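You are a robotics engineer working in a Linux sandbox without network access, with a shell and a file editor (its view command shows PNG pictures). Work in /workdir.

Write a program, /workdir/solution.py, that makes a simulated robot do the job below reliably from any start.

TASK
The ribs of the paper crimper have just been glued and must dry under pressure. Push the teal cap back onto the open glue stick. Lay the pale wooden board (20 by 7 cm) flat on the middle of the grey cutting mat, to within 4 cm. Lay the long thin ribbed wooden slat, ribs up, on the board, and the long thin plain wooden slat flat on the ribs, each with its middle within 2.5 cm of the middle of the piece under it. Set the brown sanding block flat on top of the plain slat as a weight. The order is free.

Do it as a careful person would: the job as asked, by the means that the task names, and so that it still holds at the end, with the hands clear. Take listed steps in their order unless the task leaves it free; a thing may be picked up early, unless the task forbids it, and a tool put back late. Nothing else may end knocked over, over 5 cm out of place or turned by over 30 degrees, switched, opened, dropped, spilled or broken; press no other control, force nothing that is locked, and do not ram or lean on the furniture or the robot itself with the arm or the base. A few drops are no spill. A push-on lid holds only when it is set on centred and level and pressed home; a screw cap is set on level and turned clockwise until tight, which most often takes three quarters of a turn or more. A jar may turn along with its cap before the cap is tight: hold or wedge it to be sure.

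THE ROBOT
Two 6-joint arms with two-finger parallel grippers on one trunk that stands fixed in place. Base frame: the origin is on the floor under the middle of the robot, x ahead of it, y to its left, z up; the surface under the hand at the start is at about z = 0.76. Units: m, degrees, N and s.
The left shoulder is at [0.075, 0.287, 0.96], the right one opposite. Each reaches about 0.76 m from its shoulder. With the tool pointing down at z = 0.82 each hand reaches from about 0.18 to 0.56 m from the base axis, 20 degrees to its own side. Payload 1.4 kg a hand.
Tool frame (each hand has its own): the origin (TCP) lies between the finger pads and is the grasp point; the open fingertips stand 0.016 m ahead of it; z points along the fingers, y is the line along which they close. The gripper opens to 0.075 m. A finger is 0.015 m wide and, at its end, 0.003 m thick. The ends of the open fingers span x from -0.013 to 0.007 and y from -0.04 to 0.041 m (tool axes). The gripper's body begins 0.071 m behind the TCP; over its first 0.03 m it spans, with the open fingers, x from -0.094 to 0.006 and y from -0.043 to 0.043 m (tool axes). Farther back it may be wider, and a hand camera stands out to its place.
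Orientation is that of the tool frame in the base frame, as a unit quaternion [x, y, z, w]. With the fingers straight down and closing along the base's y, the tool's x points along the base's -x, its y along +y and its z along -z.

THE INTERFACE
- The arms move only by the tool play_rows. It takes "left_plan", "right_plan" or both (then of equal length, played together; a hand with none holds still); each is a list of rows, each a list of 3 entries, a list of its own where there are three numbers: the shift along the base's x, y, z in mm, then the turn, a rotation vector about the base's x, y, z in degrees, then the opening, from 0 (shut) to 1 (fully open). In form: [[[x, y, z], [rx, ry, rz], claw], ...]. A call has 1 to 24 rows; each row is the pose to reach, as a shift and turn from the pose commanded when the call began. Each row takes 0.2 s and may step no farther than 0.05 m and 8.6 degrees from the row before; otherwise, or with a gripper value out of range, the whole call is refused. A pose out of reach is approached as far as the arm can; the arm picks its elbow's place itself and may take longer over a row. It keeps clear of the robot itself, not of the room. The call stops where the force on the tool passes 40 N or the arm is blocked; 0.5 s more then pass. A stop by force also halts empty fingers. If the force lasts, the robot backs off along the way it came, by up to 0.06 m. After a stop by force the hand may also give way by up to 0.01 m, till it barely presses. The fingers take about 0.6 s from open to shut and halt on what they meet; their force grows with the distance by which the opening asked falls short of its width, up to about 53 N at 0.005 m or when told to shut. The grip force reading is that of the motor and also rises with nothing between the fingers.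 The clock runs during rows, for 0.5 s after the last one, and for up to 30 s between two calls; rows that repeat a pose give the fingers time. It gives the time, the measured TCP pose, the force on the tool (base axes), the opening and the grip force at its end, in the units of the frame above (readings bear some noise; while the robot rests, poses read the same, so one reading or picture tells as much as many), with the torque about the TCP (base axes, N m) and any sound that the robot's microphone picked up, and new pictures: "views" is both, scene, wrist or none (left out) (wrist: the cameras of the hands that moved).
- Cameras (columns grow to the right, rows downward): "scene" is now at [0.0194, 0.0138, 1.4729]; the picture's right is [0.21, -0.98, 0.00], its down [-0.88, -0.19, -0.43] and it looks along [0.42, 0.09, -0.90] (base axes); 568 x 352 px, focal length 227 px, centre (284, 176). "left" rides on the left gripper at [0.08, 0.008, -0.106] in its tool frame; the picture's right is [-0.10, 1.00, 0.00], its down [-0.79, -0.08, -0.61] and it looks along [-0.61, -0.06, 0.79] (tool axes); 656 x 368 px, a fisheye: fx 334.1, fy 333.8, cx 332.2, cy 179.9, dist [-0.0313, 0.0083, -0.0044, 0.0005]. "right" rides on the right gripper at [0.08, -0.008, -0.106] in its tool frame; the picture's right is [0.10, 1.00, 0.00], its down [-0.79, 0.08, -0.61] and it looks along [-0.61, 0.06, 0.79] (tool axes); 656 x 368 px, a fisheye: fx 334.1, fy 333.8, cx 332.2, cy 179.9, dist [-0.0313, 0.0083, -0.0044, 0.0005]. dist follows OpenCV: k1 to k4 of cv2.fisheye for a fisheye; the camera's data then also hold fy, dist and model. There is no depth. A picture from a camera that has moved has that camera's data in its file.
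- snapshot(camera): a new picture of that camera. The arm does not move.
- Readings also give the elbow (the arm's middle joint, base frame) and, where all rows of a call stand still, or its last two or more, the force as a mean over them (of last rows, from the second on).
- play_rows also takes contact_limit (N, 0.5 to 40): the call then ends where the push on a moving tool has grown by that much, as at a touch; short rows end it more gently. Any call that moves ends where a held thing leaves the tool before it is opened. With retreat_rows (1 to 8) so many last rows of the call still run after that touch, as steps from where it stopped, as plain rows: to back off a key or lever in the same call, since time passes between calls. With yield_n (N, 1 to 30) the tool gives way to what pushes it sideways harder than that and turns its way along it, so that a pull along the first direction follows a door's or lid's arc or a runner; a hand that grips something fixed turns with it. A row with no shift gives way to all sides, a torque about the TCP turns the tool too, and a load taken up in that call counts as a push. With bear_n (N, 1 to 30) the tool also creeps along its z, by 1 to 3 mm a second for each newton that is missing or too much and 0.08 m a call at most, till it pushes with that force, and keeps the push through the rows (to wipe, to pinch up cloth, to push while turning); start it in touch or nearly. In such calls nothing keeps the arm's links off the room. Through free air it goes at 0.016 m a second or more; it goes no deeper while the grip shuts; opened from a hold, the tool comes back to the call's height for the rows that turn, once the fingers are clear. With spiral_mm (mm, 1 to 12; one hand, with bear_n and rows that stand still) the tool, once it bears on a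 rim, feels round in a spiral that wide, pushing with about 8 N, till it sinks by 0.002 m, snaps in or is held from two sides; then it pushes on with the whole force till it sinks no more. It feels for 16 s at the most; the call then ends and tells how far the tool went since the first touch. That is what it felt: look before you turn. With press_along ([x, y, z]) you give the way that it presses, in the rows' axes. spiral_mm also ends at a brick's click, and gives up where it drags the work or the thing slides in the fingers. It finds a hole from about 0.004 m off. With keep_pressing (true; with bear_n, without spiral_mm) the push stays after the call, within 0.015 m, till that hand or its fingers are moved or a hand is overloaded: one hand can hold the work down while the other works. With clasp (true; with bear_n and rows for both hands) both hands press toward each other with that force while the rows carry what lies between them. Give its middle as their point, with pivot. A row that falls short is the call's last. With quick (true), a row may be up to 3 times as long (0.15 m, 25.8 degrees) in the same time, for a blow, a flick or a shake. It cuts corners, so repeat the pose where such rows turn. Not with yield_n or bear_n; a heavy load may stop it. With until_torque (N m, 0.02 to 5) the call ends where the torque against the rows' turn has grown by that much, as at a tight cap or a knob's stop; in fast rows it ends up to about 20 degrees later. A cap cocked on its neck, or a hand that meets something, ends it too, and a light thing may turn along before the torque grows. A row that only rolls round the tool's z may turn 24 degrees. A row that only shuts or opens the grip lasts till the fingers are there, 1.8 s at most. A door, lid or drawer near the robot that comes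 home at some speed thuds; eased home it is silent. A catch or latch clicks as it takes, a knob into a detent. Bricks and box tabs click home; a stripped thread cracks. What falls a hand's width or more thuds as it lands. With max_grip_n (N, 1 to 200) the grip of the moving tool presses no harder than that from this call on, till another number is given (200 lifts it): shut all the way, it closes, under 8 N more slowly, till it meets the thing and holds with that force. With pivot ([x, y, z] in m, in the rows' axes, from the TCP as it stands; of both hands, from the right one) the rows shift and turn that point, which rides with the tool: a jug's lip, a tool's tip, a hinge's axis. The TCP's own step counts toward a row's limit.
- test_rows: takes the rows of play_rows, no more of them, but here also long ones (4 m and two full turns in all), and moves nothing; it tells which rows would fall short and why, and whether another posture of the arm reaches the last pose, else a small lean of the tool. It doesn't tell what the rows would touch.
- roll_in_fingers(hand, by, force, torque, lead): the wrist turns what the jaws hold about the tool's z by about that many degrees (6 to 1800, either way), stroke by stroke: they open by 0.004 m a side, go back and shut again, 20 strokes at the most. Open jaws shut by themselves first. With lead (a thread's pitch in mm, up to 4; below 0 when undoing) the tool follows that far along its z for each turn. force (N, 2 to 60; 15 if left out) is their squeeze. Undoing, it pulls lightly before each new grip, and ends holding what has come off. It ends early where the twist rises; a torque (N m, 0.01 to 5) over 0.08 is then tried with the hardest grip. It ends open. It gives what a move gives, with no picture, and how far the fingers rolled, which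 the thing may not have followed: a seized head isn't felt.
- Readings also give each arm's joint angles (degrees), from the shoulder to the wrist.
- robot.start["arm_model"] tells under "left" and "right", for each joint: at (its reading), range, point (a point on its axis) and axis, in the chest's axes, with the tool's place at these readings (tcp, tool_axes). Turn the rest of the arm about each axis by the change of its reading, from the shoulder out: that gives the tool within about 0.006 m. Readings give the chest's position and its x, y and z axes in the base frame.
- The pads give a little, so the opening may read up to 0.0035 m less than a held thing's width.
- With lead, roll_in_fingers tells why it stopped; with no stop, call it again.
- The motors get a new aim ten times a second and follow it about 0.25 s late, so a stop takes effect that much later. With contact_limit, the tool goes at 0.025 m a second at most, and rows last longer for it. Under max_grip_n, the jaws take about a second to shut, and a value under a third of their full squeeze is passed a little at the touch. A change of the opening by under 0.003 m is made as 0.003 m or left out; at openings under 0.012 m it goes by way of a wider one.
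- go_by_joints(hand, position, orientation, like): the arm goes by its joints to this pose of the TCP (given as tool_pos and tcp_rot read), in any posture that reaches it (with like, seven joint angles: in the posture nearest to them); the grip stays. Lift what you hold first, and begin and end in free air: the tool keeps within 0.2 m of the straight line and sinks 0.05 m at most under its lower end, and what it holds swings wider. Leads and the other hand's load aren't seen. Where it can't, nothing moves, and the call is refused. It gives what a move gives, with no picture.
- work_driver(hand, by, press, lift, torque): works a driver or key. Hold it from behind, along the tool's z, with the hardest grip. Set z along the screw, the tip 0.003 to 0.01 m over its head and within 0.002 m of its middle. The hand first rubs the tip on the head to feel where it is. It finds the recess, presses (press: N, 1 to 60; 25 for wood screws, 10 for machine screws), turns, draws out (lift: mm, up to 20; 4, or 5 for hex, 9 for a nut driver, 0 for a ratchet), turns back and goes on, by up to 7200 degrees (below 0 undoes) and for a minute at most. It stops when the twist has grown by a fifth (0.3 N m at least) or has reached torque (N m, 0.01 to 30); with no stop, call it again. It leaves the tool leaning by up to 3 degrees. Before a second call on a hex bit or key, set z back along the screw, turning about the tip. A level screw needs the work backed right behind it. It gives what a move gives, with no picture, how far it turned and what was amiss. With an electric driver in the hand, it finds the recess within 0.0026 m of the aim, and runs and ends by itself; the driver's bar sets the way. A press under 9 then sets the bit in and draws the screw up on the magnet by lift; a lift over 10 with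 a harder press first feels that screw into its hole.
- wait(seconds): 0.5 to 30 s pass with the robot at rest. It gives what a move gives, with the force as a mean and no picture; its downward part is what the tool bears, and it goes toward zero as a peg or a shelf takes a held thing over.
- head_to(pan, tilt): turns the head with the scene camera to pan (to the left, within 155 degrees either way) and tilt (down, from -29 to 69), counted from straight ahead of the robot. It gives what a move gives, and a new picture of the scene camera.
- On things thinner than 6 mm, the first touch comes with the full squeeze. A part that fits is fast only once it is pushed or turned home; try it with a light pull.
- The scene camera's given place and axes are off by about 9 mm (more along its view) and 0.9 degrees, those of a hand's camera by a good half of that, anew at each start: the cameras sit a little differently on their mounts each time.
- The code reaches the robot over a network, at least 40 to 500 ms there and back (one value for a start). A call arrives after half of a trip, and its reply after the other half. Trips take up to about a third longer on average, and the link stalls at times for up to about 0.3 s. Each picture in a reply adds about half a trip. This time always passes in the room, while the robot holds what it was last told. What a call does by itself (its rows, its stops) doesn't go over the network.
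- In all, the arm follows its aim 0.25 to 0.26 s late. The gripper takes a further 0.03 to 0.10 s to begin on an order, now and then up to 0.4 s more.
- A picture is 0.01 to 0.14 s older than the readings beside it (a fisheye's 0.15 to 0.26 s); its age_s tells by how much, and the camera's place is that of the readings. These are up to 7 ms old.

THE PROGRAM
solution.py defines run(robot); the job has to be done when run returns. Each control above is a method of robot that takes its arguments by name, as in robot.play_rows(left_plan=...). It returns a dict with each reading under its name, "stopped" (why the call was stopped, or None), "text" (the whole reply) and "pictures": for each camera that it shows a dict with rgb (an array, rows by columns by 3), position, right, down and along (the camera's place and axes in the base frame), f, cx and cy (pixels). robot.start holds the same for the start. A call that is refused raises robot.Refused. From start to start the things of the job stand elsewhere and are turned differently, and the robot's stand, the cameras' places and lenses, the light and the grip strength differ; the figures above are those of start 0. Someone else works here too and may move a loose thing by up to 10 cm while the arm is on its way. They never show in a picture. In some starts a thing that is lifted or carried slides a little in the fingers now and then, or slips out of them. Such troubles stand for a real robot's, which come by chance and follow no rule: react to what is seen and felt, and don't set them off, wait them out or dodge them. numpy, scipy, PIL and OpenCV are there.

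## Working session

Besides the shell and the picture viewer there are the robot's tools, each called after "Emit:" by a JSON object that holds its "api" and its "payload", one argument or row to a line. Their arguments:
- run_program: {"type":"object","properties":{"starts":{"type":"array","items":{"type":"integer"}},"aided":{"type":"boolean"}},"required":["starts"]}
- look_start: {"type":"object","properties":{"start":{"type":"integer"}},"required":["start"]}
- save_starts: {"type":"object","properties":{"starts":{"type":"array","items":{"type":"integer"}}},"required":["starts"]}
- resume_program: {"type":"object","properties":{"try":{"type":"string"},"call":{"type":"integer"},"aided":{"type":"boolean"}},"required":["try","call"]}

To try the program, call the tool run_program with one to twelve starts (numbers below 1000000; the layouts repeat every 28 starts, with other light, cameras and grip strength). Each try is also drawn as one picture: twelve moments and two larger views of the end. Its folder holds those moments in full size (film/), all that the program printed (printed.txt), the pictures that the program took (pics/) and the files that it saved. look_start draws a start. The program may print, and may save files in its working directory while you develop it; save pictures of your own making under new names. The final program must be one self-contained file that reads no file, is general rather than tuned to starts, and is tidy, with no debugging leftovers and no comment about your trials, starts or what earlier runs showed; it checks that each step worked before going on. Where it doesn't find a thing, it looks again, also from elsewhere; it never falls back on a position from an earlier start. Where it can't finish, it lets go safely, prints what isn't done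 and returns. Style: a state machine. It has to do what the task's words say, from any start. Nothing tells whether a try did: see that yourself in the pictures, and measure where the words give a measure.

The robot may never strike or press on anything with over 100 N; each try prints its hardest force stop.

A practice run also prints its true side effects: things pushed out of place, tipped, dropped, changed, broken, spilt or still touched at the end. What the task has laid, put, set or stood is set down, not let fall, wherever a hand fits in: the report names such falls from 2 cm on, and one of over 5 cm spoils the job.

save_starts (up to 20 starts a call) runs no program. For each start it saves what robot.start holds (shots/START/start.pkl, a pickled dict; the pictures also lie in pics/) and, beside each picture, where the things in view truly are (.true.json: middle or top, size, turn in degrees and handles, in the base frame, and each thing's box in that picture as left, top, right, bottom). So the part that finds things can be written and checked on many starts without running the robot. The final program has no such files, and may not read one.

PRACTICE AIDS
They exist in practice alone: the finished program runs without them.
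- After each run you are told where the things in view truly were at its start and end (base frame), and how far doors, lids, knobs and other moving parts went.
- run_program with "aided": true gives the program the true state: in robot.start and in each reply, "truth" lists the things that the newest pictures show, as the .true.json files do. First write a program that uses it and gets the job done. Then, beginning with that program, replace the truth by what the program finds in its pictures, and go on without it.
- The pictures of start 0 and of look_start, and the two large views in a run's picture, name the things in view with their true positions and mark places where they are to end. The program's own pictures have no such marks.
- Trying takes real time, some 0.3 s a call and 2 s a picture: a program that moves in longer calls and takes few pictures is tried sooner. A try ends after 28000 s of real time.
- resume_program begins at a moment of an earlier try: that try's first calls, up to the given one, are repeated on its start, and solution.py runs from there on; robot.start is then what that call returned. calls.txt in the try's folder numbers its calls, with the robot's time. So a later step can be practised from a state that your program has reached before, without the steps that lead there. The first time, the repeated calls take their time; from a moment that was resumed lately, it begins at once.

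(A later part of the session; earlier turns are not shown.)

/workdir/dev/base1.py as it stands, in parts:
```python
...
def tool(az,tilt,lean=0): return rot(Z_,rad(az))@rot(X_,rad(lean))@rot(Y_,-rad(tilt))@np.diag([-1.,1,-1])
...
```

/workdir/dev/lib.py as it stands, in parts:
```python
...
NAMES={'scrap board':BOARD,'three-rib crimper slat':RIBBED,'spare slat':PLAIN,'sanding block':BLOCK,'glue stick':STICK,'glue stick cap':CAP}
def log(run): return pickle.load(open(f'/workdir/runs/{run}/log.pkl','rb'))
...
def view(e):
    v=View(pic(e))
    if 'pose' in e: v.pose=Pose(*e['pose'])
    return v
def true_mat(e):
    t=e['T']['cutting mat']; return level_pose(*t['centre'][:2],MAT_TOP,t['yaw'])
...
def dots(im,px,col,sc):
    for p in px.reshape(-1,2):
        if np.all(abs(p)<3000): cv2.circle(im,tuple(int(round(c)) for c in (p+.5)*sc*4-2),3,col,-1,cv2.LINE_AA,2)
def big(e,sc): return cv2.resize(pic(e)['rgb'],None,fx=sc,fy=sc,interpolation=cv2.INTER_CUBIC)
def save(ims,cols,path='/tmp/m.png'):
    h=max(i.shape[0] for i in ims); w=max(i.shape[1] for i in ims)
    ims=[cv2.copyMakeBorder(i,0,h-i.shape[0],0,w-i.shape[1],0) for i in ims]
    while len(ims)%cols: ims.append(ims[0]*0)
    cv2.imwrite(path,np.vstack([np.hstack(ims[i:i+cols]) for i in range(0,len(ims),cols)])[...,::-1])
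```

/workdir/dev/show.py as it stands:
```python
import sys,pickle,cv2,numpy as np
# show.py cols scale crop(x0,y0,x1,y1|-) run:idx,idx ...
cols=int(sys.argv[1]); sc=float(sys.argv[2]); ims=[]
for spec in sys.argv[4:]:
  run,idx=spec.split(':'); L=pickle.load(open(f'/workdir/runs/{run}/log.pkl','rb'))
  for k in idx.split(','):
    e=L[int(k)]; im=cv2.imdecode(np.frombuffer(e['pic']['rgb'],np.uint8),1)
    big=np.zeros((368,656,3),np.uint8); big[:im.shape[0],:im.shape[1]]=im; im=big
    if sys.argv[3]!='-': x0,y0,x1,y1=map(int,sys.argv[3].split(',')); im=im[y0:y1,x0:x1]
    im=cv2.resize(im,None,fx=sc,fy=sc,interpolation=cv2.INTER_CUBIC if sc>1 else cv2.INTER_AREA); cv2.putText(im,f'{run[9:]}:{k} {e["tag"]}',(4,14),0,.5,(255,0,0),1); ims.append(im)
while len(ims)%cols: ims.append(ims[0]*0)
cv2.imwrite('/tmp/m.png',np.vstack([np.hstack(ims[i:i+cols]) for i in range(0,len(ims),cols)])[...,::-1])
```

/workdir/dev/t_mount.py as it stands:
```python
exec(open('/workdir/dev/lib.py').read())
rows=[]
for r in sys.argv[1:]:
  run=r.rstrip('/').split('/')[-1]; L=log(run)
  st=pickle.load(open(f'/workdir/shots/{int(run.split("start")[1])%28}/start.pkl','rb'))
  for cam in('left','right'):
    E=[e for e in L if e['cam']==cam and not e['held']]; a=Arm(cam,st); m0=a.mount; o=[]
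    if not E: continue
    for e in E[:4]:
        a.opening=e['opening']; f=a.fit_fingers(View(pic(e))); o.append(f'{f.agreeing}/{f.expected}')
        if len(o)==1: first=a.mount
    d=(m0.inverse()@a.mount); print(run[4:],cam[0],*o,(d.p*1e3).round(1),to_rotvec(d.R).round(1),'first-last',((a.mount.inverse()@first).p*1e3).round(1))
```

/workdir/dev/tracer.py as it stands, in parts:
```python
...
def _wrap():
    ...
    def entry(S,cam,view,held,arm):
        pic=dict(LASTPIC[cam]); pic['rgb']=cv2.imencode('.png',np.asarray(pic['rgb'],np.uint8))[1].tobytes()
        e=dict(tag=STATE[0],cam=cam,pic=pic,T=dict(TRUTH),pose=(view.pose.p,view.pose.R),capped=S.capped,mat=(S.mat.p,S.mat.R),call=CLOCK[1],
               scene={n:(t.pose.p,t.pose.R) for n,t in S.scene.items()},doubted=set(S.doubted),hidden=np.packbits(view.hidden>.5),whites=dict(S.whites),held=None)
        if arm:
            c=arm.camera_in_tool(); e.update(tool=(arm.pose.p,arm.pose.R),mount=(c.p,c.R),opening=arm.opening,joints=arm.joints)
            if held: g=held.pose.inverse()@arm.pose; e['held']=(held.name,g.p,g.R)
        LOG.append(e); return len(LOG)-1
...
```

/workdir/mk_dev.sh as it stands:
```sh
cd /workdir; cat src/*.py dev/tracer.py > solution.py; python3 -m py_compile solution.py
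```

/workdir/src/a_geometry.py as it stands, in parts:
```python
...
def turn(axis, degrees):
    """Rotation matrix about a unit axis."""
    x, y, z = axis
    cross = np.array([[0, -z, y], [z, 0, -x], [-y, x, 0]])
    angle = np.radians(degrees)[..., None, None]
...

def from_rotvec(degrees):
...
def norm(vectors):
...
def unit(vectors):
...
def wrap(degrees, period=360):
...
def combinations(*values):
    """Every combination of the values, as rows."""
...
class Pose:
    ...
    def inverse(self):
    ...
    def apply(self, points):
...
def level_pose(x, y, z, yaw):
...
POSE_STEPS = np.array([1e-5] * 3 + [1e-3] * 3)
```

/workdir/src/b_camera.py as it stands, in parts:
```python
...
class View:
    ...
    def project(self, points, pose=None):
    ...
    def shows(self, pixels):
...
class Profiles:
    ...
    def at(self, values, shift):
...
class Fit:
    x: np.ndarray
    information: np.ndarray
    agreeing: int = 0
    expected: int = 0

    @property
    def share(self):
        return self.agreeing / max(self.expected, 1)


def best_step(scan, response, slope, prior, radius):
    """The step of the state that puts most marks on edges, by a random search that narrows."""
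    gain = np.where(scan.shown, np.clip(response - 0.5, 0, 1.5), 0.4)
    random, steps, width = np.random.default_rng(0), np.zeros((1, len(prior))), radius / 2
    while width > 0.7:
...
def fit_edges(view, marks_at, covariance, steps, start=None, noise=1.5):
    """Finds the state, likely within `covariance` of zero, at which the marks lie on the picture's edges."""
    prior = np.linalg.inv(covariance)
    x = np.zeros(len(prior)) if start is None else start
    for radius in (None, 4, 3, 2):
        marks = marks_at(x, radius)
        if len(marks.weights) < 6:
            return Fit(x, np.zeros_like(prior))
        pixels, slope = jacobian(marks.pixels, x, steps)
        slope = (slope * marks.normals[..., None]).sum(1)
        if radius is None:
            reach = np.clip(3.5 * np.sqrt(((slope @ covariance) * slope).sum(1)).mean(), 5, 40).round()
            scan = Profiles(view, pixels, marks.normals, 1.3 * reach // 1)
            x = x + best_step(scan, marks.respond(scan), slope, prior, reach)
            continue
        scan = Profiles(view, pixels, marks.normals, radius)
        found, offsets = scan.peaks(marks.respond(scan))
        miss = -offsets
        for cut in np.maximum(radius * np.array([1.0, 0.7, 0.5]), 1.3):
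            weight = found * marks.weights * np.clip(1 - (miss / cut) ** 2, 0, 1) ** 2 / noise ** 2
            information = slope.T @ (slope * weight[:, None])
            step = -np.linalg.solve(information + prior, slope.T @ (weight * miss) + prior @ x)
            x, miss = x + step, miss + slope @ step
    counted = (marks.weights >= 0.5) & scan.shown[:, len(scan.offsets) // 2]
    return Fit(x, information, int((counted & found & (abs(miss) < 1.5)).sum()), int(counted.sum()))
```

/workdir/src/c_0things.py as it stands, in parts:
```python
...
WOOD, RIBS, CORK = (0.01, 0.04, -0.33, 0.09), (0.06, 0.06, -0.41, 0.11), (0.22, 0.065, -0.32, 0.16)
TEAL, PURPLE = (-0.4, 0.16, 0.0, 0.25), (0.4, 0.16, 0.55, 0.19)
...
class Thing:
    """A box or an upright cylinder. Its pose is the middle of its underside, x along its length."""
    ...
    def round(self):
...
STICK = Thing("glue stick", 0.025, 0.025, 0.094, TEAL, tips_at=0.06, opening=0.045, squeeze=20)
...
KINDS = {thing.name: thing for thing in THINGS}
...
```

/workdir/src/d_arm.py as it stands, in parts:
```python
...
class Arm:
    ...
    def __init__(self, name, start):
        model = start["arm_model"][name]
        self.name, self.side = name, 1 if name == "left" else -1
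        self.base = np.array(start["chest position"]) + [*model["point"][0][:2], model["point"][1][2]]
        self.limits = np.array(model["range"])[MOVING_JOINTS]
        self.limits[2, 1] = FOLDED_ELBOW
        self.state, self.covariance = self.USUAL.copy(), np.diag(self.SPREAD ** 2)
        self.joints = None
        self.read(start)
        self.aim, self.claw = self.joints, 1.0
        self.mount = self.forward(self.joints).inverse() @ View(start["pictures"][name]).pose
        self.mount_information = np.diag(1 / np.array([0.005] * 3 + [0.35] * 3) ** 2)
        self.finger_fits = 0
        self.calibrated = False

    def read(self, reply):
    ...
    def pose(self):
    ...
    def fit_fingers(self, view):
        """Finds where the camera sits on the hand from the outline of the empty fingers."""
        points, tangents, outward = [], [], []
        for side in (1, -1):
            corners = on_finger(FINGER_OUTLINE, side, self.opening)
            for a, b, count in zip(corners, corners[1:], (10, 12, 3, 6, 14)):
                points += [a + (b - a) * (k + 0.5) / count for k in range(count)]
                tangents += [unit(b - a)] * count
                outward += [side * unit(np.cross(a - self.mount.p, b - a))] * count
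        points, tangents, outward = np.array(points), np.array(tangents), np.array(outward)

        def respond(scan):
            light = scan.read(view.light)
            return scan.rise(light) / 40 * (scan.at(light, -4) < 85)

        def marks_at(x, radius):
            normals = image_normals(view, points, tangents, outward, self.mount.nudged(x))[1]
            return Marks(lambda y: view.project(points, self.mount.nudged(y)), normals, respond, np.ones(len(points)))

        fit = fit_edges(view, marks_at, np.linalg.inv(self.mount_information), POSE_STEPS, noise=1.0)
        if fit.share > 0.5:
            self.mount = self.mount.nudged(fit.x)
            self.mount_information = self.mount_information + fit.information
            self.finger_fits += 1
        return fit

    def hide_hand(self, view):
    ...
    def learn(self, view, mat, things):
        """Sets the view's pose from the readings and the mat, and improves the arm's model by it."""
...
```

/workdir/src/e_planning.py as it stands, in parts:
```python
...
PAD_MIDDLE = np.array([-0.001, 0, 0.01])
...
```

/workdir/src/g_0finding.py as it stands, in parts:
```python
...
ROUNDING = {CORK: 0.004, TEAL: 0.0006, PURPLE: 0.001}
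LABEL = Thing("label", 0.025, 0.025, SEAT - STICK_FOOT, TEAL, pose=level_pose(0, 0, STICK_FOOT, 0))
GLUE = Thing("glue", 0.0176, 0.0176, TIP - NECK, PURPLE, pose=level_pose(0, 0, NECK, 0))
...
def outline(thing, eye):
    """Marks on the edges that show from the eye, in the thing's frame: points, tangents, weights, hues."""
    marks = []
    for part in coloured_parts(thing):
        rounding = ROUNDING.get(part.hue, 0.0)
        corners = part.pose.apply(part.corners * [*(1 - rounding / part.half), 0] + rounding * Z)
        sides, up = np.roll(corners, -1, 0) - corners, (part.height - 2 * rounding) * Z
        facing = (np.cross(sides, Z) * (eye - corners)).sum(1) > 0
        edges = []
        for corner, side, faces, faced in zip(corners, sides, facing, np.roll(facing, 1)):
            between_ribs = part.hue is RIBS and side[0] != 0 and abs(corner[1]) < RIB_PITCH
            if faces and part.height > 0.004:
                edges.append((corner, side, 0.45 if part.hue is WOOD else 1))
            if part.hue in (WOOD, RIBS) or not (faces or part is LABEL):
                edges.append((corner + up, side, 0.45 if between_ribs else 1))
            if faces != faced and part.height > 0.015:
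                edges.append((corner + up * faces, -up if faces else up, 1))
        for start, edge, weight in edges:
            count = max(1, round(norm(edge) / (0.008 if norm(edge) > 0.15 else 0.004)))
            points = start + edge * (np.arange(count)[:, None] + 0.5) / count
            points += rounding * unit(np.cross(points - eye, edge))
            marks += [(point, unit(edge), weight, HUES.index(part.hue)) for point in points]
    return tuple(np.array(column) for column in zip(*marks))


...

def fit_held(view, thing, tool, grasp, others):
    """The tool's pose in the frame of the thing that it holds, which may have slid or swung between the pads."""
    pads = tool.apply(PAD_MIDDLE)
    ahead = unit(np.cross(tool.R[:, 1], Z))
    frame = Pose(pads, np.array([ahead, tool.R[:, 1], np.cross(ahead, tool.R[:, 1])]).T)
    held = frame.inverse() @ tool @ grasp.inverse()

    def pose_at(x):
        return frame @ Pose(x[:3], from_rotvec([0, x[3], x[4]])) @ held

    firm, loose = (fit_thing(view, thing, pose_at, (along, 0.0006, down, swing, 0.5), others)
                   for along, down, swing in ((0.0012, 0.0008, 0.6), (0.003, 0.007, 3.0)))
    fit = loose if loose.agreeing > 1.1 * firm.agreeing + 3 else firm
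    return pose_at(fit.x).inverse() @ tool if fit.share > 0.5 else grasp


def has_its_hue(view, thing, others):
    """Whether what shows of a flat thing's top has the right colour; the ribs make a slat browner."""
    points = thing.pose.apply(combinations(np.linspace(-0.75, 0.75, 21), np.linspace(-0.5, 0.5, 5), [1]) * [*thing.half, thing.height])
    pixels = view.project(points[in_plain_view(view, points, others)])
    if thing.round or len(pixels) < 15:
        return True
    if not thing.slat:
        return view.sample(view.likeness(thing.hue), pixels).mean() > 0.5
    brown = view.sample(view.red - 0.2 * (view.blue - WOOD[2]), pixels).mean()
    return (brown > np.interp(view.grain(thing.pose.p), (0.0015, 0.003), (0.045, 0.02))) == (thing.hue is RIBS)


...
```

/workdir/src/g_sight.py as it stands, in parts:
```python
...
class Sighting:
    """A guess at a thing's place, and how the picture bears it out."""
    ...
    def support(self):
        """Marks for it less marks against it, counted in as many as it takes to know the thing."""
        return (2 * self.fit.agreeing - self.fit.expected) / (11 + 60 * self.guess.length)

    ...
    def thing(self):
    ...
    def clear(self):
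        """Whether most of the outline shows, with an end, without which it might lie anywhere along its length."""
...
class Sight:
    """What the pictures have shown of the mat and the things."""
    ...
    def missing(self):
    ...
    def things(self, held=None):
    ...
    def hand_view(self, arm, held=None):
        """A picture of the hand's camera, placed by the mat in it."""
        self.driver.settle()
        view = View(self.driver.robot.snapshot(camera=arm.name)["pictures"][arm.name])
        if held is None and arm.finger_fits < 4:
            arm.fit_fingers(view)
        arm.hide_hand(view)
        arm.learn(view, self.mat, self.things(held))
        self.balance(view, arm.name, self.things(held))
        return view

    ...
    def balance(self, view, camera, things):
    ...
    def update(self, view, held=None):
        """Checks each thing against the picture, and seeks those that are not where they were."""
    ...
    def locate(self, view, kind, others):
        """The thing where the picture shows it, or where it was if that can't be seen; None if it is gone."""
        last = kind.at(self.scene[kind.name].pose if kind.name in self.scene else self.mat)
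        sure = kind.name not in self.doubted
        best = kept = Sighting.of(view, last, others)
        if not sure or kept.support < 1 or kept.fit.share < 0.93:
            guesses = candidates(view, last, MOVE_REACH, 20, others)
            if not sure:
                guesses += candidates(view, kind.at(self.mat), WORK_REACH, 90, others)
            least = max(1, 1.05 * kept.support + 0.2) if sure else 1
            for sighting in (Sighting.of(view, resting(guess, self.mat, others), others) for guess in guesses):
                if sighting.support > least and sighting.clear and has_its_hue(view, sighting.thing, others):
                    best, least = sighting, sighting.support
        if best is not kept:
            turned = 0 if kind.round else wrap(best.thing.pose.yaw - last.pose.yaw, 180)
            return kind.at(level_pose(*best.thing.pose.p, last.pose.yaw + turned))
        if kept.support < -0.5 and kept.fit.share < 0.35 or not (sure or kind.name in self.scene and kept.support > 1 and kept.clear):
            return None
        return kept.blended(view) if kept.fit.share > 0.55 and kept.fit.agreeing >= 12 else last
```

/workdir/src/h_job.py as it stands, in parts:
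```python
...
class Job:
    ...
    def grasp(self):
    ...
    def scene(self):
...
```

View /tmp/m.png

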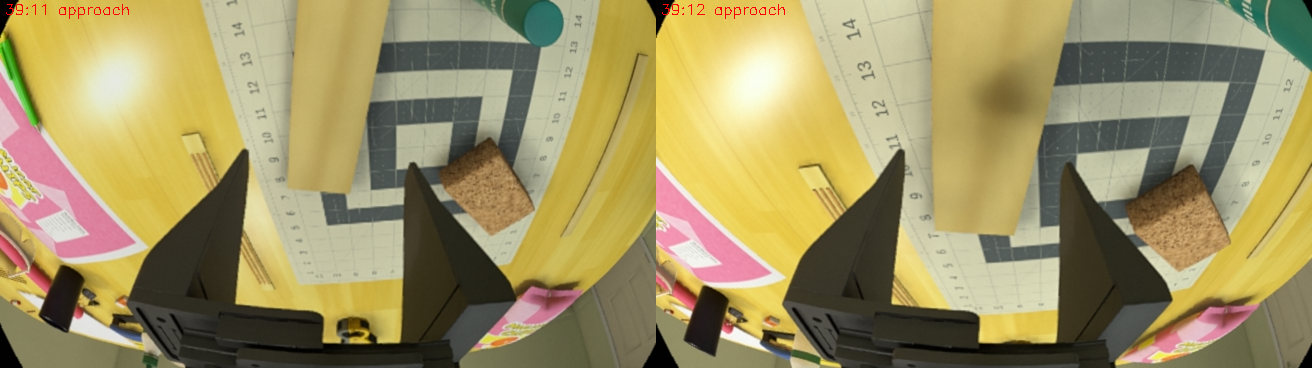

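```bash
cd /workdir && cat >> dev/lib.py <<'E'
def restore(e):
    """Sight state before the picture, the prepared view, the held thing"""
    S=Sight(None); S.mat=Pose(*e['mat']); S.capped=e['capped']; S.doubted=set(e['doubted']); S.whites=dict(e['whites'])
    S.scene={n:KINDS[n].at(Pose(*p)) for n,p in e['scene'].items()}
    v=view(e); v.hidden=np.unpackbits(e['hidden'])[:v.light.size].reshape(v.light.shape).astype(np.float32)
    held=e['held'] and KINDS[e['held'][0]].at(Pose(*e['tool'])@Pose(*e['held'][1:]).inverse())
    S.balance(v,e['cam'],S.things(held)); return S,v,held
def truth_of(name,e):
    k=next(k for k,v in NAMES.items() if v.name==name); mat=Pose(*e['mat']); t=e['T'][k]; tm=true_mat(e)
    return mat@level_pose(0,0,0,round((tm.yaw-mat.yaw)/180)*180)@tm.inverse()@level_pose(*t['centre'],t['yaw']),t.get('tilt',0)
def err_of(th,e):
    p,tilt=truth_of(th.name,e); c=th.pose.apply([0,0,(.089 if th.name==STICK.name else th.height)/2])
    return np.r_[(c-p.p)@(np.eye(3) if th.round else p.R)*1e3,0 if th.round else wrap(th.pose.yaw-p.yaw,180),tilt]
E
cat > dev/one.py <<'E'
# one.py run name k,k : verbose locate
exec(open('/workdir/dev/lib.py').read())
L=log(sys.argv[1]); ims=[]; _of=Sighting.of
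def of(view,guess,others):
    r=_of(view,guess,others)
    if guess.name.startswith(sys.argv[2]):
        first=not ims or ims[-1][0]!=k
        print(k,'kept' if first else 'cand','guess',err_of(guess,e).round(),'fit',err_of(r.thing,e).round(),r.fit.agreeing,r.fit.expected,'sup %.2f'%r.support,'clear',r.clear,'hue',has_its_hue(view,r.thing,others),'sd',(np.sqrt(np.diag(np.linalg.inv(r.fit.information+np.eye(3))))[:2]*1e3).round(1))
        if first: ims.append((k,big(e,1.5)))
        p=r.thing.pose; dots(ims[-1][1],view.project(p.apply(outline(guess,p.inverse().apply(view.pose.p))[0])),(255,0,0) if first else (0,0,255),1.5)
    return r
Sighting.of=staticmethod(of)
for k in map(int,sys.argv[3].split(',')):
    e=L[k]; S,v,held=restore(e); S.update(v,held); print('  ->',[(n,err_of(t,e).round()) for n,t in S.scene.items() if n.startswith(sys.argv[2])],S.missing())
save([i for _,i in ims],min(2,len(ims)))
E
python3 dev/one.py 018_start39 glue 12,15; python3 dev/one.py 018_start38 ribbed 19; python3 dev/one.py 018_start41 glue 35,36,37,38
```

```text
12 kept guess [ 1. -0.  0.  0.  0.] fit [ 1. -0.  0.  0.  0.] 11 15 sup 0.56 clear False hue True sd [816.1 283.2]
12 cand guess [-3. 21.  0.  0.  0.] fit [-10.  22.   0.   0.   0.] 17 19 sup 1.20 clear True hue True sd [1.2 0.5]
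12 cand guess [ 9. -5.  0.  0.  0.] fit [ 4. -7.  0.  0.  0.] 11 13 sup 0.72 clear False hue True sd [785.3 272.8]
12 cand guess [-20.  55.   0.   0.   0.] fit [-26.  55.   0.   0.   0.] 14 27 sup 0.08 clear False hue True sd [1.2 0.5]
12 cand guess [-20.  34.   0.   0.   0.] fit [-18.  38.   0.   0.   0.] 15 21 sup 0.72 clear False hue True sd [0.8 0.4]
  -> [('glue stick', array([-10.,  22.,   0.,   0.,   0.]))] []
15 kept guess [ 1. -0.  0.  0.  0.] fit [ 1. -0.  0.  0.  0.] 11 14 sup 0.64 clear False hue True sd [815.3 262.9]
15 cand guess [-5. 23.  0.  0.  0.] fit [-10.  22.   0.   0.   0.] 16 17 sup 1.20 clear True hue True sd [1.6 0.6]
15 cand guess [11. -7.  0.  0.  0.] fit [ 5. -9.  0.  0.  0.] 12 13 sup 0.88 clear False hue True sd [5.4 1.7]
15 cand guess [-18.  49.   0.   0.   0.] fit [-25.  52.   0.   0.   0.] 10 20 sup 0.00 clear False hue True sd [1.1 0.5]
15 cand guess [ 22. -26.   0.   0.   0.] fit [ 15. -29.   0.   0.   0.] 4 13 sup -0.40 clear False hue True sd [868.8 281.1]
  -> [('glue stick', array([-10.,  22.,   0.,   0.,   0.]))] []
19 kept guess [-64.  51.   0.  -1.   0.] fit [-64.  51.   0.  -1.   0.] 0 51 sup -1.79 clear False hue False sd [1000. 1000.]
19 cand guess [-38.  -1.   0.   1.   0.] fit [-38.   1.   0.  -0.   0.] 36 49 sup 0.81 clear False hue True sd [856.   26.5]
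19 cand guess [-145.   16.    0.  -10.    0.] fit [-140.    2.    0.   -1.    0.] 22 45 sup -0.04 clear False hue True sd [3.4 0.7]
19 cand guess [-182.  -22.    0.   13.    0.] fit [-182.  -22.    0.   12.    0.] 3 34 sup -0.98 clear False hue True sd [989.9   7.8]
  -> [('ribbed slat', array([-64.,  51.,   0.,  -1.,   0.]))] ['ribbed slat']
35 kept guess [-47. -53.  31.   0.  90.] fit [-47. -53.  31.   0.  90.] 0 0 sup 0.00 clear False hue True sd [1000. 1000.]
35 cand guess [ 31. -39.  31.   0.  90.] fit [ 34. -29.  31.   0.  90.] 3 68 sup -4.96 clear False hue True sd [2.2 1.9]
35 cand guess [ -9. -28.  31.   0.  90.] fit [ -6. -28.  31.   0.  90.] 3 48 sup -3.36 clear False hue True sd [715.6 693.8]
35 cand guess [ -5. -54.  31.   0.  90.] fit [ -5. -54.  31.   0.  90.] 1 31 sup -2.32 clear False hue True sd [712.8 701.4]
35 cand guess [ 10. -39.  31.   0.  90.] fit [ 23. -45.  31.   0.  90.] 8 68 sup -4.16 clear False hue True sd [0.9 1.7]
  -> [('glue stick', array([-47., -53.,  31.,   0.,  90.]))] []
36 kept guess [-47. -53.  31.   0.  90.] fit [-47. -53.  31.   0.  90.] 0 0 sup 0.00 clear False hue True sd [1000. 1000.]
36 cand guess [ 29. -42.  31.   0.  90.] fit [ 25. -44.  31.   0.  90.] 9 68 sup -4.00 clear False hue True sd [0.9 1.6]
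36 cand guess [ -1. -62.  31.   0.  90.] fit [ -4. -64.  31.   0.  90.] 1 17 sup -1.20 clear False hue True sd [6.9 5.4]
36 cand guess [-11. -26.  31.   0.  90.] fit [ -5. -26.  31.   0.  90.] 4 37 sup -2.32 clear False hue True sd [2.3 1.7]
36 cand guess [  8. -37.  31.   0.  90.] fit [ -2. -38.  31.   0.  90.] 2 37 sup -2.64 clear False hue True sd [2.8 1.8]
  -> [('glue stick', array([-47., -53.,  31.,   0.,  90.]))] []
37 kept guess [-47. -53.  31.   0.  90.] fit [-47. -53.  31.   0.  90.] 0 0 sup 0.00 clear False hue True sd [1000. 1000.]
37 cand guess [ 29. -37.  31.   0.  90.] fit [ 28. -37.  31.   0.  90.] 11 68 sup -3.68 clear False hue True sd [1.  1.6]
37 cand guess [  4. -50.  31.   0.  90.] fit [  5. -62.  31.   0.  90.] 5 22 sup -0.96 clear False hue True sd [0.7 0.5]
37 cand guess [  2. -26.  31.   0.  90.] fit [ -2. -26.  31.   0.  90.] 4 44 sup -2.88 clear False hue True sd [2.9 2. ]
37 cand guess [ 29. -59.  31.   0.  90.] fit [ 25. -59.  31.   0.  90.] 1 48 sup -3.68 clear False hue True sd [745.  667.1]
  -> [('glue stick', array([-47., -53.,  31.,   0.,  90.]))] []
38 kept guess [-47. -53.  31.   0.  90.] fit [-47. -53.  31.   0.  90.] 0 68 sup -5.44 clear False hue True sd [1000. 1000.]
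38 cand guess [ 17. -33.  31.   0.  90.] fit [ 21. -36.  31.   0.  90.] 3 49 sup -3.44 clear False hue True sd [144.7 989.5]
38 cand guess [-21. -20.  31.   0.  90.] fit [-20. -16.  31.   0.  90.] 7 68 sup -4.32 clear False hue True sd [2.9 4. ]
38 cand guess [-13. -41.  31.   0.  90.] fit [-24. -50.  31.   0.  90.] 8 68 sup -4.16 clear False hue True sd [0.6 0.7]
38 cand guess [  6. -52.  31.   0.  90.] fit [  4. -59.  31.   0.  90.] 9 63 sup -3.60 clear False hue True sd [0.4 0.6]
  -> [('glue stick', array([-47., -53.,  31.,   0.,  90.]))] ['glue stick']
```

```bash
cd /workdir && python3 - <<'E'
p='src/g_sight.py'; s=open(p).read()
s=s.replace('''        if not sure or kept.support < 1 or kept.fit.share < 0.93:
''','''        borne_out = kept.fit.share > 0.6 if kind.round else kept.support > 1 and kept.fit.share > 0.93
        if not (sure and borne_out):
''')
s=s.replace('''        arm.hide_hand(view)
        arm.learn(view, self.mat, self.things(held))
''','''        arm.hide_hand(view)
        if arm.finger_fits:
            arm.learn(view, self.mat, self.things(held))
''')
open(p,'w').write(s)

p='src/d_arm.py'; s=open(p).read()
s=s.replace('''        self.mount_information = np.diag(1 / np.array([0.005] * 3 + [0.35] * 3) ** 2)
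''','''        self.mount_information = np.diag(1 / np.array([0.004] * 3 + [0.35] * 3) ** 2)
        self.mount_information[:3, :3] -= 0.88 / 0.004 ** 2 * np.outer(self.mount.R[:, 2], self.mount.R[:, 2])
''')
open(p,'w').write(s)

p='src/g_0finding.py'; s=open(p).read()
a=s.index("def fit_held("); b=s.index("def has_its_hue")
s=s[:a]+'''def fit_held(view, thing, tool, grasp, others):
    """The tool's pose in the frame of the thing that it holds, which may have slid or swung between the pads."""
    ahead = unit(np.cross(tool.R[:, 1], Z))
    pads = Pose(tool.apply(PAD_MIDDLE), np.array([ahead, tool.R[:, 1], np.cross(ahead, tool.R[:, 1])]).T)
    held = pads.inverse() @ tool @ grasp.inverse()

    def fitted(spreads, sunk=0.0, swung=0.0):
        def pose_at(x):
            return pads @ Pose(x[:3] - sunk * Z, from_rotvec([0, x[3] + swung, x[4]])) @ held

        fit = fit_thing(view, thing, pose_at, spreads, others)
        return fit, pose_at(fit.x).inverse() @ tool

    firm, found = fitted(FIRM_HOLD)
    best, least = firm, firm.support + 0.1 * firm.agreeing + 6
    if firm.share < 0.95:
        sinkings = np.arange(0, min(thing.height, 0.025), 0.011)
        swings = (0,) if thing.round else (0, -9, 9, -18, 18, -28, 28) if thing.slat else (0, -8, 8)
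        for fit, slipped in (fitted(LOOSE_HOLD, *slip) for slip in combinations(sinkings, swings)):
            if fit.support > least:
                best, found, least = fit, slipped, fit.support
    return found if best.share > 0.5 else grasp


'''+s[b:]
s=s.replace('''LABEL = Thing("label"''','''# How far a held thing may be off: along the pads, across them and down, its swing and its turn.
FIRM_HOLD, LOOSE_HOLD = (0.0012, 0.0006, 0.0008, 0.6, 0.5), (0.003, 0.0006, 0.005, 3.0, 0.5)
LABEL = Thing("label"''')
open(p,'w').write(s)
p='src/a_geometry.py'
p='src/b_camera.py'; s=open(p).read()
s=s.replace('''        return self.agreeing / max(self.expected, 1)
''','''        return self.agreeing / max(self.expected, 1)

    @property
    def support(self):
        """Marks for it less marks against it."""
        return 2 * self.agreeing - self.expected
''')
open(p,'w').write(s)
p='src/g_sight.py'; s=open(p).read()
s=s.replace('''        """Marks for it less marks against it, counted in as many as it takes to know the thing."""
        return (2 * self.fit.agreeing - self.fit.expected) / (11 + 60 * self.guess.length)''','''        """The fit's support, counted in as many marks as it takes to know the thing."""
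        return self.fit.support / (11 + 60 * self.guess.length)''')
open(p,'w').write(s)
E
cat > dev/t_held.py <<'E'
exec(open('/workdir/dev/lib.py').read())
import os; V=os.environ.get('V'); n=0; E=[]; t0=time.time()
_ft=fit_thing; FITS=[]
def fit_thing(*a):
    f=_ft(*a); FITS.append(f); return f
for r in sys.argv[1:]:
  run=r.rstrip('/').split('/')[-1]; L=log(run)
  for k,e in enumerate(L):
    if not e['held'] or not e['T']: continue
    S,v,held=restore(e); tool=v.pose@Pose(*e['mount']).inverse(); g0=Pose(*e['held'][1:]); FITS.clear()
    g=fit_held(v,held,tool,g0,[t for t in S.things() if t.name!=held.name])
    er=[err_of(held.at(tool@x.inverse()),e) for x in(g0,g)]; tl=[np.degrees(np.arccos(min(1,(tool@x.inverse()).R[2,2]))) for x in (g0,g)]
    E.append(np.r_[er[1][:3],tl[1]-er[1][4]])
    if (abs(er[0][:3])>3.5).any() or (abs(E[-1])>[3,2,3,3]).any(): print(run[4:],k,held.name[:6],er[0][:3].round(1),'%.0f'%tl[0],'->',er[1][:3].round(1),'%.0f'%tl[1],'true',er[1][4],' '.join(f'{f.agreeing}/{f.expected}' for f in FITS))
print(len(E),np.percentile(abs(np.array(E)),[50,90,100],axis=0).round(1).tolist(),'%.0fs'%(time.time()-t0))
E
(OMP_NUM_THREADS=1 python3 dev/t_held.py runs/017* runs/018_start{29,30,32,33,34} > /tmp/a.txt & OMP_NUM_THREADS=1 python3 dev/t_held.py runs/018_start{35,36,37,38,39,40,41} > /tmp/b.txt; wait); cat /tmp/a.txt /tmp/b.txt;  python3 dev/t_mount.py runs/018_start{34,37,39,41} runs/017_start3
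```

```text
start0 8 cap [ 3.6  2.7 -2.7] 0 -> [ 3.6  2.7 -2.7] 0 true 0.0 5/28 5/27 3/30 2/33
start0 23 board [ 5.3 -2.9  0.6] 1 -> [ 1.1 -0.8 -0.2] 1 true 1.0 37/52 49/53 47/51 51/54 50/54 38/54 37/52
start0 37 plain  [ 1.6 -2.5 -1.4] 0 -> [ 1.6 -2.5 -1.4] 0 true 0.0 6/13 7/15 6/10 9/14 0/2 3/5 0/0 3/18
start3 6 cap [ 2.2  2.8 -2.5] 1 -> [ 2.2  2.8 -2.5] 1 true 0.0 3/25 5/24 3/27 4/35
start29 24 ribbed [-0.9 -1.4  3.7] 1 -> [-1.9 -0.6  2.5] 0 true 0.0 31/33 31/33 31/33 26/31 4/31 3/24 6/30 1/21
start29 32 plain  [ 1.8 -1.2 -5.3] 0 -> [ 2.3 -0.4 -5.5] 0 true 1.0 13/13
start29 33 plain  [ 0.1 -0.4 -3.2] 1 -> [ 0.  -0.1 -3.3] 1 true 1.0 13/13
start32 6 cap [ 1.7  2.7 -3.2] 0 -> [ 1.7  2.7 -3.2] 0 true 0.0 1/29 4/26 3/29 4/36
start33 28 plain  [ 3.7 -1.  -0.7] 0 -> [ 3.6 -0.5 -0.5] 0 true 1.0 14/14
start34 6 cap [ 3.7  0.5 -0.3] 1 -> [ 3.7  0.5 -0.3] 1 true 1.0 8/21 9/21 6/24 1/29
start34 17 board [ 6.8 11.1 -1.5] 0 -> [ 6.8 11.1 -1.5] 0 true 0.0 0/33 9/33 10/33 9/32 9/33 10/32 0/34
119 [[0.6, 0.4, 0.6, 0.3], [1.9, 1.1, 1.8, 0.6], [6.8, 11.1, 5.5, 1.2]] 28s
start36 14 glue s [-0.3 -2.  15.9] 0 -> [-0.3  0.1 -0.3] 2 true 2.0 12/45 6/38 37/54 36/52
start36 15 glue s [ 1.  -0.  17.8] 1 -> [ 1.5  0.6 -1.2] 0 true 2.0 22/44 26/40 46/52 46/52
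start36 21 glue s [-0.7  2.3 -0.4] 0 -> [ 4.4  2.5 -7.7] 5 true 0.0 26/44 36/46 40/48 37/46
start36 65 glue s [ 0.3  1.6 -3.1] 1 -> [ 4.8  2.  -8.8] 3 true 1.0 27/44 33/46 33/46 18/52
start37 7 cap [ 1.4 -2.7 -1.2] 0 -> [ 1.4 -2.7 -1.2] 0 true 0.0 4/22 7/19 4/21 1/35
start37 22 ribbed [-2.7  2.8 -1.4] 1 -> [-2.5  3.3 -0.2] 1 true 0.0 9/10 10/10 8/13 2/10 2/13 0/10 6/14 6/21
start37 23 ribbed [-6.8  0.9  1.2] 0 -> [-7.  -0.3  0.2] 0 true 1.0 14/14
start37 24 ribbed [-5.6  0.6  0.4] 0 -> [-5.6  0.1  0. ] 0 true 0.0 12/12
start38 14 board [-4.5  2.5  1.8] 1 -> [-2.   0.8 -0.7] 1 true 1.0 39/51 46/49 46/49 47/51 46/49 46/49 47/51
start39 6 cap [ 1.4 -2.4  0. ] 1 -> [ 1.4 -2.4  0. ] 1 true 1.0 8/20 8/20 6/23 6/24
start39 46 plain  [ 4.1  1.1 -1.5] 0 -> [ 4.1  0.8 -1.6] 0 true 1.0 15/16 14/15 9/10 11/15 2/9 0/0 0/3 4/16
start39 47 plain  [ 3.2  1.4 -1.2] 0 -> [ 3.2  1.4 -1.2] 0 true 0.0 5/14 3/10 3/8 4/13 0/5 0/0 0/5 2/8
start40 6 cap [ 2.5  2.4 -3.6] 1 -> [ 2.5  2.4 -3.6] 1 true 0.0 1/25 4/24 2/25 6/36
start40 35 plain  [ 2.   0.8 -3.7] 0 -> [ 2.4 -0.2 -3.1] 0 true 1.0 16/16
start41 35 plain  [ 2.  -0.8 13.6] 2 -> [ 3.9 -0.6  2.5] 9 true 12.0 0/10 0/10 2/2 0/10 2/2 0/6 0/0 0/1
start41 36 plain  [ 0.4 -0.2  8.9] 1 -> [ 0.4 -0.2  8.9] 1 true 8.0 3/9 3/9 4/5 0/10 3/3 0/0 0/0 0/0
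118 [[0.7, 0.4, 0.6, 0.3], [2.5, 1.1, 1.9, 0.9], [7.0, 3.3, 8.9, 6.9]] 27s
start34 l 57/90 65/90 67/90 46/90 [2.4 2.5 7.2] [ 0.3 -0.1 -0.1] first-last [-0.4 -0.4  0.3]
start34 r 27/90 29/90 52/90 46/90 [ 2.6  1.9 22.9] [-0.3  0.2  0.1] first-last [ -2.5  -1.7 -22.9]
start37 l 54/90 64/90 48/90 44/90 [-2.6  1.6 -0.5] [0.2 0.  0. ] first-last [ 0.2 -0.3  0.3]
start37 r 63/90 72/90 72/90 64/90 [-4.8 -2.2 -2.4] [ 0.1 -0.2 -0.4] first-last [ 0.2 -0.2 -0.1]
start39 l 82/90 75/90 74/90 73/90 [ 2.5 -0.4 10.8] [0.2 0.1 0.3] first-last [-0.1 -0.1  0.1]
start39 r 87/90 75/90 80/90 67/90 [ 0.3 -4.  -6.3] [0.2 0.3 0. ] first-last [ 0.3 -0.3  0. ]
start41 l 72/90 74/90 79/90 76/90 [-4.5 -0.6 -2. ] [ 0.  -0.6 -0.2] first-last [-0.6  0.   0. ]
start41 r 82/90 46/90 74/90 83/90 [0.2 3.2 7.2] [-0.3  0.   0.3] first-last [ 0.  -0.2 -0.1]
start3 l 78/90 71/90 63/90 59/90 [  4.7  -2.4 -13.8] [-0.1  0.   0.4] first-last [-0.9  0.1 -0.3]
start3 r 82/90 72/90 50/90 75/90 [ 2.9 -3.7  0. ] [-0.2 -0.2 -0.6] first-last [-0.1  0.2 -0.2]
```

```bash
cd /workdir && python3 - <<'E'
p='src/d_arm.py'; s=open(p).read()
s=s.replace('''        fit = fit_edges(view, marks_at, np.linalg.inv(self.mount_information), POSE_STEPS, noise=1.0)
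        if fit.share > 0.5:''','''        starts = [np.r_[depth * self.mount.R[:, 2], 0, 0, 0] for depth in ((0,) if self.finger_fits else (-0.02, -0.005, 0.01, 0.025))]
        fits = [fit_edges(view, marks_at, np.linalg.inv(self.mount_information), POSE_STEPS, start, noise=1.0) for start in starts]
        fit = max(fits, key=lambda fit: fit.support)
        if fit.share > 0.5:''')
open(p,'w').write(s)
p='dev/tracer.py'; s=open(p).read()
s=s.replace("if held: g=held.pose.inverse()@arm.pose; e['held']=(held.name,g.p,g.R)","if held: g=JOB[0].transfer.grasp; e['held']=(held.name,g.p,g.R); e['exact']=True")
open(p,'w').write(s)
p='dev/t_held.py'; s=open(p).read()
s=s.replace("FITS.clear()\n","FITS.clear()\n    if L[k-1]['held'] and not e.get('exact'): g0=g\n")
open(p,'w').write(s)
E
(OMP_NUM_THREADS=1 python3 dev/t_held.py runs/017* runs/018_start{29,30,32,33,34} > /tmp/a.txt & OMP_NUM_THREADS=1 python3 dev/t_held.py runs/018_start{35,36,37,38,39,40,41} > /tmp/b.txt; wait); cat /tmp/a.txt /tmp/b.txt;  python3 dev/t_mount.py runs/018_start{34,37,41}; python3 dev/show.py 3 0.66 - 018_start34:1,11 018_start37:2,22,23 018_start29:32
```

```text
start29 24 ribbed [-0.9 -1.4  3.7] 1 -> [-1.9 -0.6  2.5] 0 true 0.0 31/33 31/33 31/33 26/31 4/31 3/24 6/30 1/21
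119 [[0.4, 0.5, 0.6, 0.3], [1.4, 1.0, 1.6, 0.6], [2.2, 1.2, 2.8, 1.8]] 21s
start36 14 glue s [-0.1  0.4 18.3] 0 -> [ 1.6  1.3 -1.8] 0 true 2.0 23/44 25/40 50/52 50/52
start36 65 glue s [ 1.   0.7 -2.7] 1 -> [ 4.1  1.4 -7.9] 3 true 1.0 28/44 34/46 33/46 32/48
start37 22 ribbed [-2.7  2.8 -1.4] 1 -> [-2.5  3.3 -0.2] 1 true 0.0 9/10 10/10 8/13 2/10 2/13 0/10 6/14 6/21
start37 23 ribbed [-5.8  0.  -0.9] 0 -> [-5.6  0.1 -0.2] 0 true 1.0 14/14
start37 24 ribbed [-5.1  0.2 -0.4] 0 -> [-5.   0.2 -0.1] 0 true 0.0 12/13 13/13 13/14 12/12 3/14 3/7 3/14 2/10
start41 35 plain  [-1.1 -0.6 13.8] 2 -> [ 3.3 -0.7 -4.9] 16 true 12.0 0/9 0/9 1/3 0/9 1/1 0/5 0/0 0/1
start41 36 plain  [ 4.6 -0.4 -9.1] 17 -> [ 4.6 -0.7 -9. ] 17 true 8.0 3/3
118 [[0.5, 0.4, 0.5, 0.3], [1.5, 0.8, 2.0, 0.9], [5.6, 3.3, 9.0, 8.6]] 21s
start34 l 58/90 67/90 69/90 48/90 [2.3 2.5 7.1] [ 0.2 -0.  -0.1] first-last [-0.3 -0.4  0.2]
start34 r 68/90 60/90 55/90 44/90 [ 2.6  1.8 22.8] [-0.4  0.2  0.1] first-last [0.  0.1 0.1]
start37 l 54/90 65/90 45/90 44/90 [-2.2  1.7 -0.5] [ 0.2 -0.1  0.1] first-last [-0.2 -0.2  0.3]
start37 r 63/90 72/90 72/90 65/90 [-4.9 -2.2 -2.4] [ 0.1 -0.2 -0.4] first-last [ 0.2 -0.1 -0.1]
start41 l 72/90 74/90 79/90 76/90 [-4.4 -0.6 -2. ] [ 0.  -0.6 -0.2] first-last [-0.6  0.   0. ]
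start41 r 82/90 46/90 74/90 83/90 [0.2 3.2 7.2] [-0.3  0.   0.3] first-last [ 0.  -0.2 -0.1]
```

View /tmp/m.png

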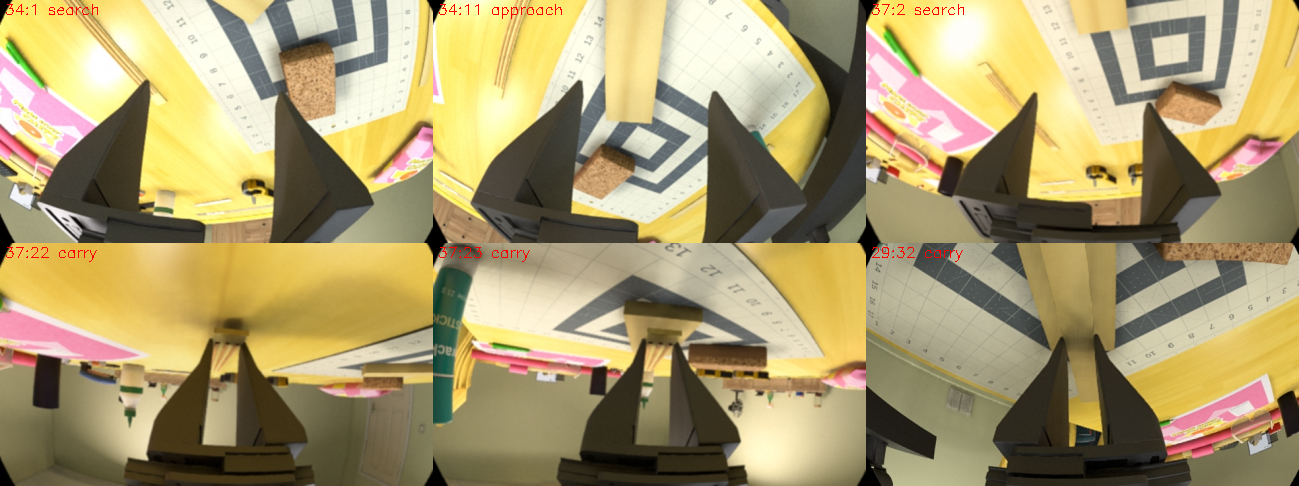

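```bash
cd /workdir && cat > dev/v_held.py <<'E'
exec(open('/workdir/dev/lib.py').read())
ims=[]
for spec in sys.argv[1:]:
  run,ks=spec.split(':'); L=log(run)
  for k in map(int,ks.split(',')):
    e=L[k]; S,v,held=restore(e); p,_=truth_of(held.name,e); p=Pose(p.p-(.089 if held.name==STICK.name else held.height)/2*Z,p.R)
    im=big(e,1); im=cv2.resize(im,None,fx=2,fy=2,interpolation=cv2.INTER_CUBIC); px=v.project(p.apply(outline(held,p.inverse().apply(v.pose.p))[0])); dots(im,px[v.shows(px)],(255,0,0),2); ims.append(im[:600,400:950])
save(ims,len(ims))
E
python3 dev/v_held.py 018_start36:13,14,65
```

```text
(no output)
```

View /tmp/m.png

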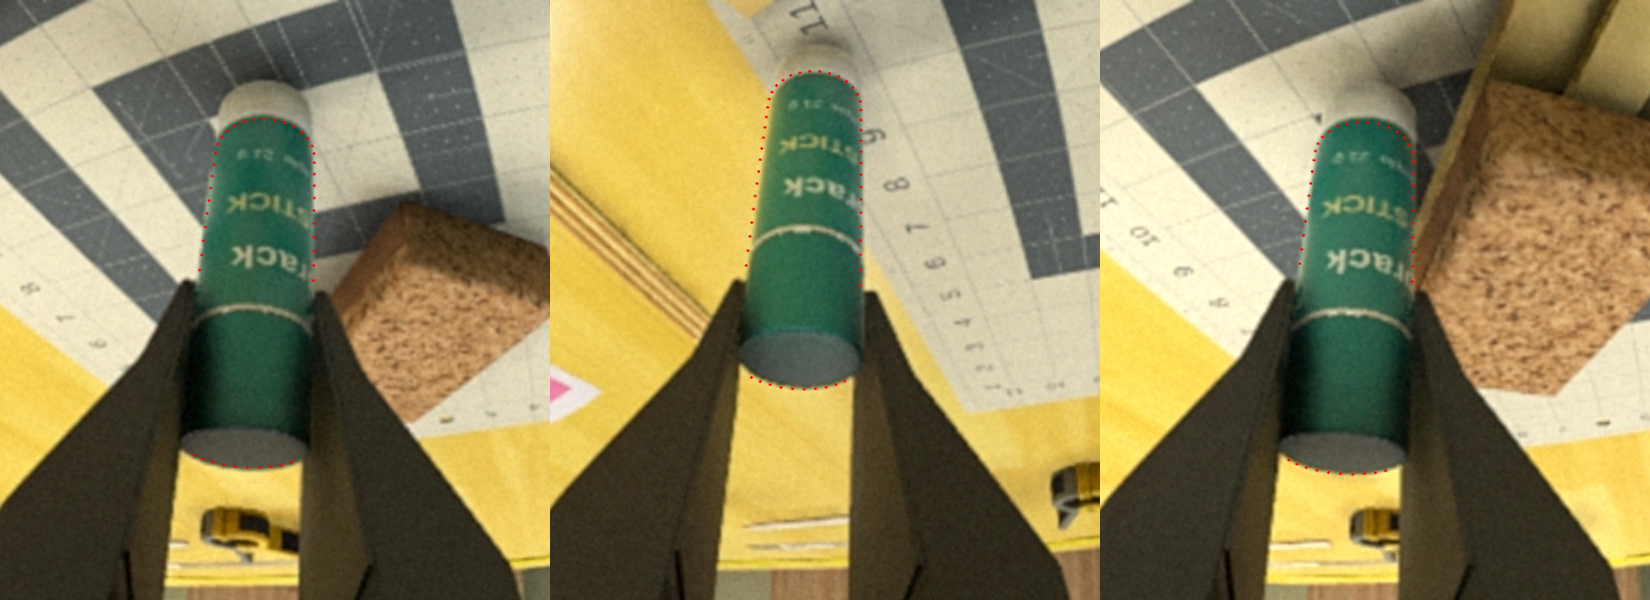

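```bash
cd /workdir && python3 - <<'E'
p='src/g_0finding.py'; s=open(p).read()
s=s.replace('''        edges = []
        for corner,''','''        top_glares = part.hue is TEAL and part is not LABEL and eye[2] - part.top < 0.55 * norm(eye[:2])
        edges = []
        for corner,''')
s=s.replace('''            if part.hue in (WOOD, RIBS) or not (faces or part is LABEL):
                edges.append((corner + up, side, 0.45 if between_ribs else 1))
''','''            if part.hue in (WOOD, RIBS) or not (faces or top_glares or part is LABEL):
                edges.append((corner + up, side, 0.45 if between_ribs else 1))
            if faces and top_glares:
                edges.append((corner + up + side, -side, 1))
''')
a=s.index("    firm, found = fitted(FIRM_HOLD)"); b=s.index("def has_its_hue")
s=s[:a]+'''    best, found = fitted(FIRM_HOLD)
    if best.share < 0.95:
        least = best.support + best.bonus + 0.1 * best.agreeing + 6
        sinkings = np.arange(0, min(thing.height, 0.025), 0.011)
        swings = (0,) if thing.round else (0, -9, 9, -18, 18, -28, 28) if thing.slat else (0, -8, 8)
        for fit, slipped in (fitted(LOOSE_HOLD, *slip) for slip in combinations(sinkings, swings)):
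            risen = (tool @ slipped.inverse()).p[2] - (pads @ held).p[2]
            if fit.support + fit.bonus > least and risen < 0.003:
                best, found, least = fit, slipped, fit.support + fit.bonus
    return found if best.support + best.bonus > 0 else grasp


'''+s[b:]
open(p,'w').write(s)
p='src/b_camera.py'; s=open(p).read()
s=s.replace('''    expected: int = 0
''','''    expected: int = 0
    bonus: int = 0
''')
s=s.replace('''    counted = (marks.weights >= 0.5) & scan.shown[:, len(scan.offsets) // 2]
    return Fit(x, information, int((counted & found & (abs(miss) < 1.5)).sum()), int(counted.sum()))''','''    counted, hit = (marks.weights >= 0.5) & scan.shown[:, len(scan.offsets) // 2], found & (abs(miss) < 1.5)
    return Fit(x, information, int((counted & hit).sum()), int(counted.sum()), int((hit & ~counted).sum()))''')
open(p,'w').write(s)
p='dev/t_held.py'; s=open(p).read()
s=s.replace("{f.agreeing}/{f.expected}","{f.agreeing}/{f.expected}+{f.bonus}")
open(p,'w').write(s)
E
(OMP_NUM_THREADS=1 python3 dev/t_held.py runs/017* runs/018_start{29,30,32,33,34} > /tmp/a.txt & OMP_NUM_THREADS=1 python3 dev/t_held.py runs/018_start{35,36,37,38,39,40,41} > /tmp/b.txt; wait); cat /tmp/a.txt /tmp/b.txt
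```

```text
start29 24 ribbed [-0.9 -1.4  3.7] 1 -> [-1.9 -0.6  2.5] 0 true 0.0 31/33+84 31/33+84 31/33+84 26/31+84 4/31+36 3/24+5 6/30+22 1/21+17
119 [[0.4, 0.5, 0.6, 0.3], [1.4, 1.0, 1.6, 0.6], [2.2, 1.2, 2.8, 1.8]] 34s
start36 14 glue s [-0.1  0.5 18.2] 0 -> [ 2.4  1.5 -2.7] 0 true 2.0 23/43+0 29/46+0 48/51+0 50/51+0
start37 22 ribbed [-2.7  2.8 -1.4] 1 -> [-2.5  3.3 -0.2] 1 true 0.0 9/10+41 10/10+40 8/13+24 2/10+13 2/13+13 0/10+8 6/14+10 6/21+5
start37 23 ribbed [-5.8  0.  -0.9] 0 -> [-5.6  0.1 -0.2] 0 true 1.0 14/14+52
start37 24 ribbed [-5.1  0.2 -0.4] 0 -> [-5.   0.2 -0.1] 0 true 0.0 12/13+46 13/13+46 13/14+46 12/12+47 3/14+9 3/7+4 3/14+7 2/10+1
start39 47 plain  [ 1.6  0.5 -0.7] 0 -> [ 2.1  0.4 -1.1] 4 true 0.0 4/13+12 5/13+19 3/8+19 4/12+8 0/6+6 0/0+8 0/4+0 2/7+4
start41 35 plain  [-1.1 -0.6 13.8] 2 -> [ 3.3 -0.7 -4.9] 16 true 12.0 0/9+8 0/9+10 1/3+6 0/9+5 1/1+13 0/5+6 0/0+11 0/1+6
start41 36 plain  [ 4.6 -0.4 -9.1] 17 -> [ 4.6 -0.7 -9. ] 17 true 8.0 3/3+13
118 [[0.5, 0.4, 0.5, 0.3], [1.5, 0.8, 1.9, 1.0], [5.6, 3.3, 9.0, 8.6]] 34s
```

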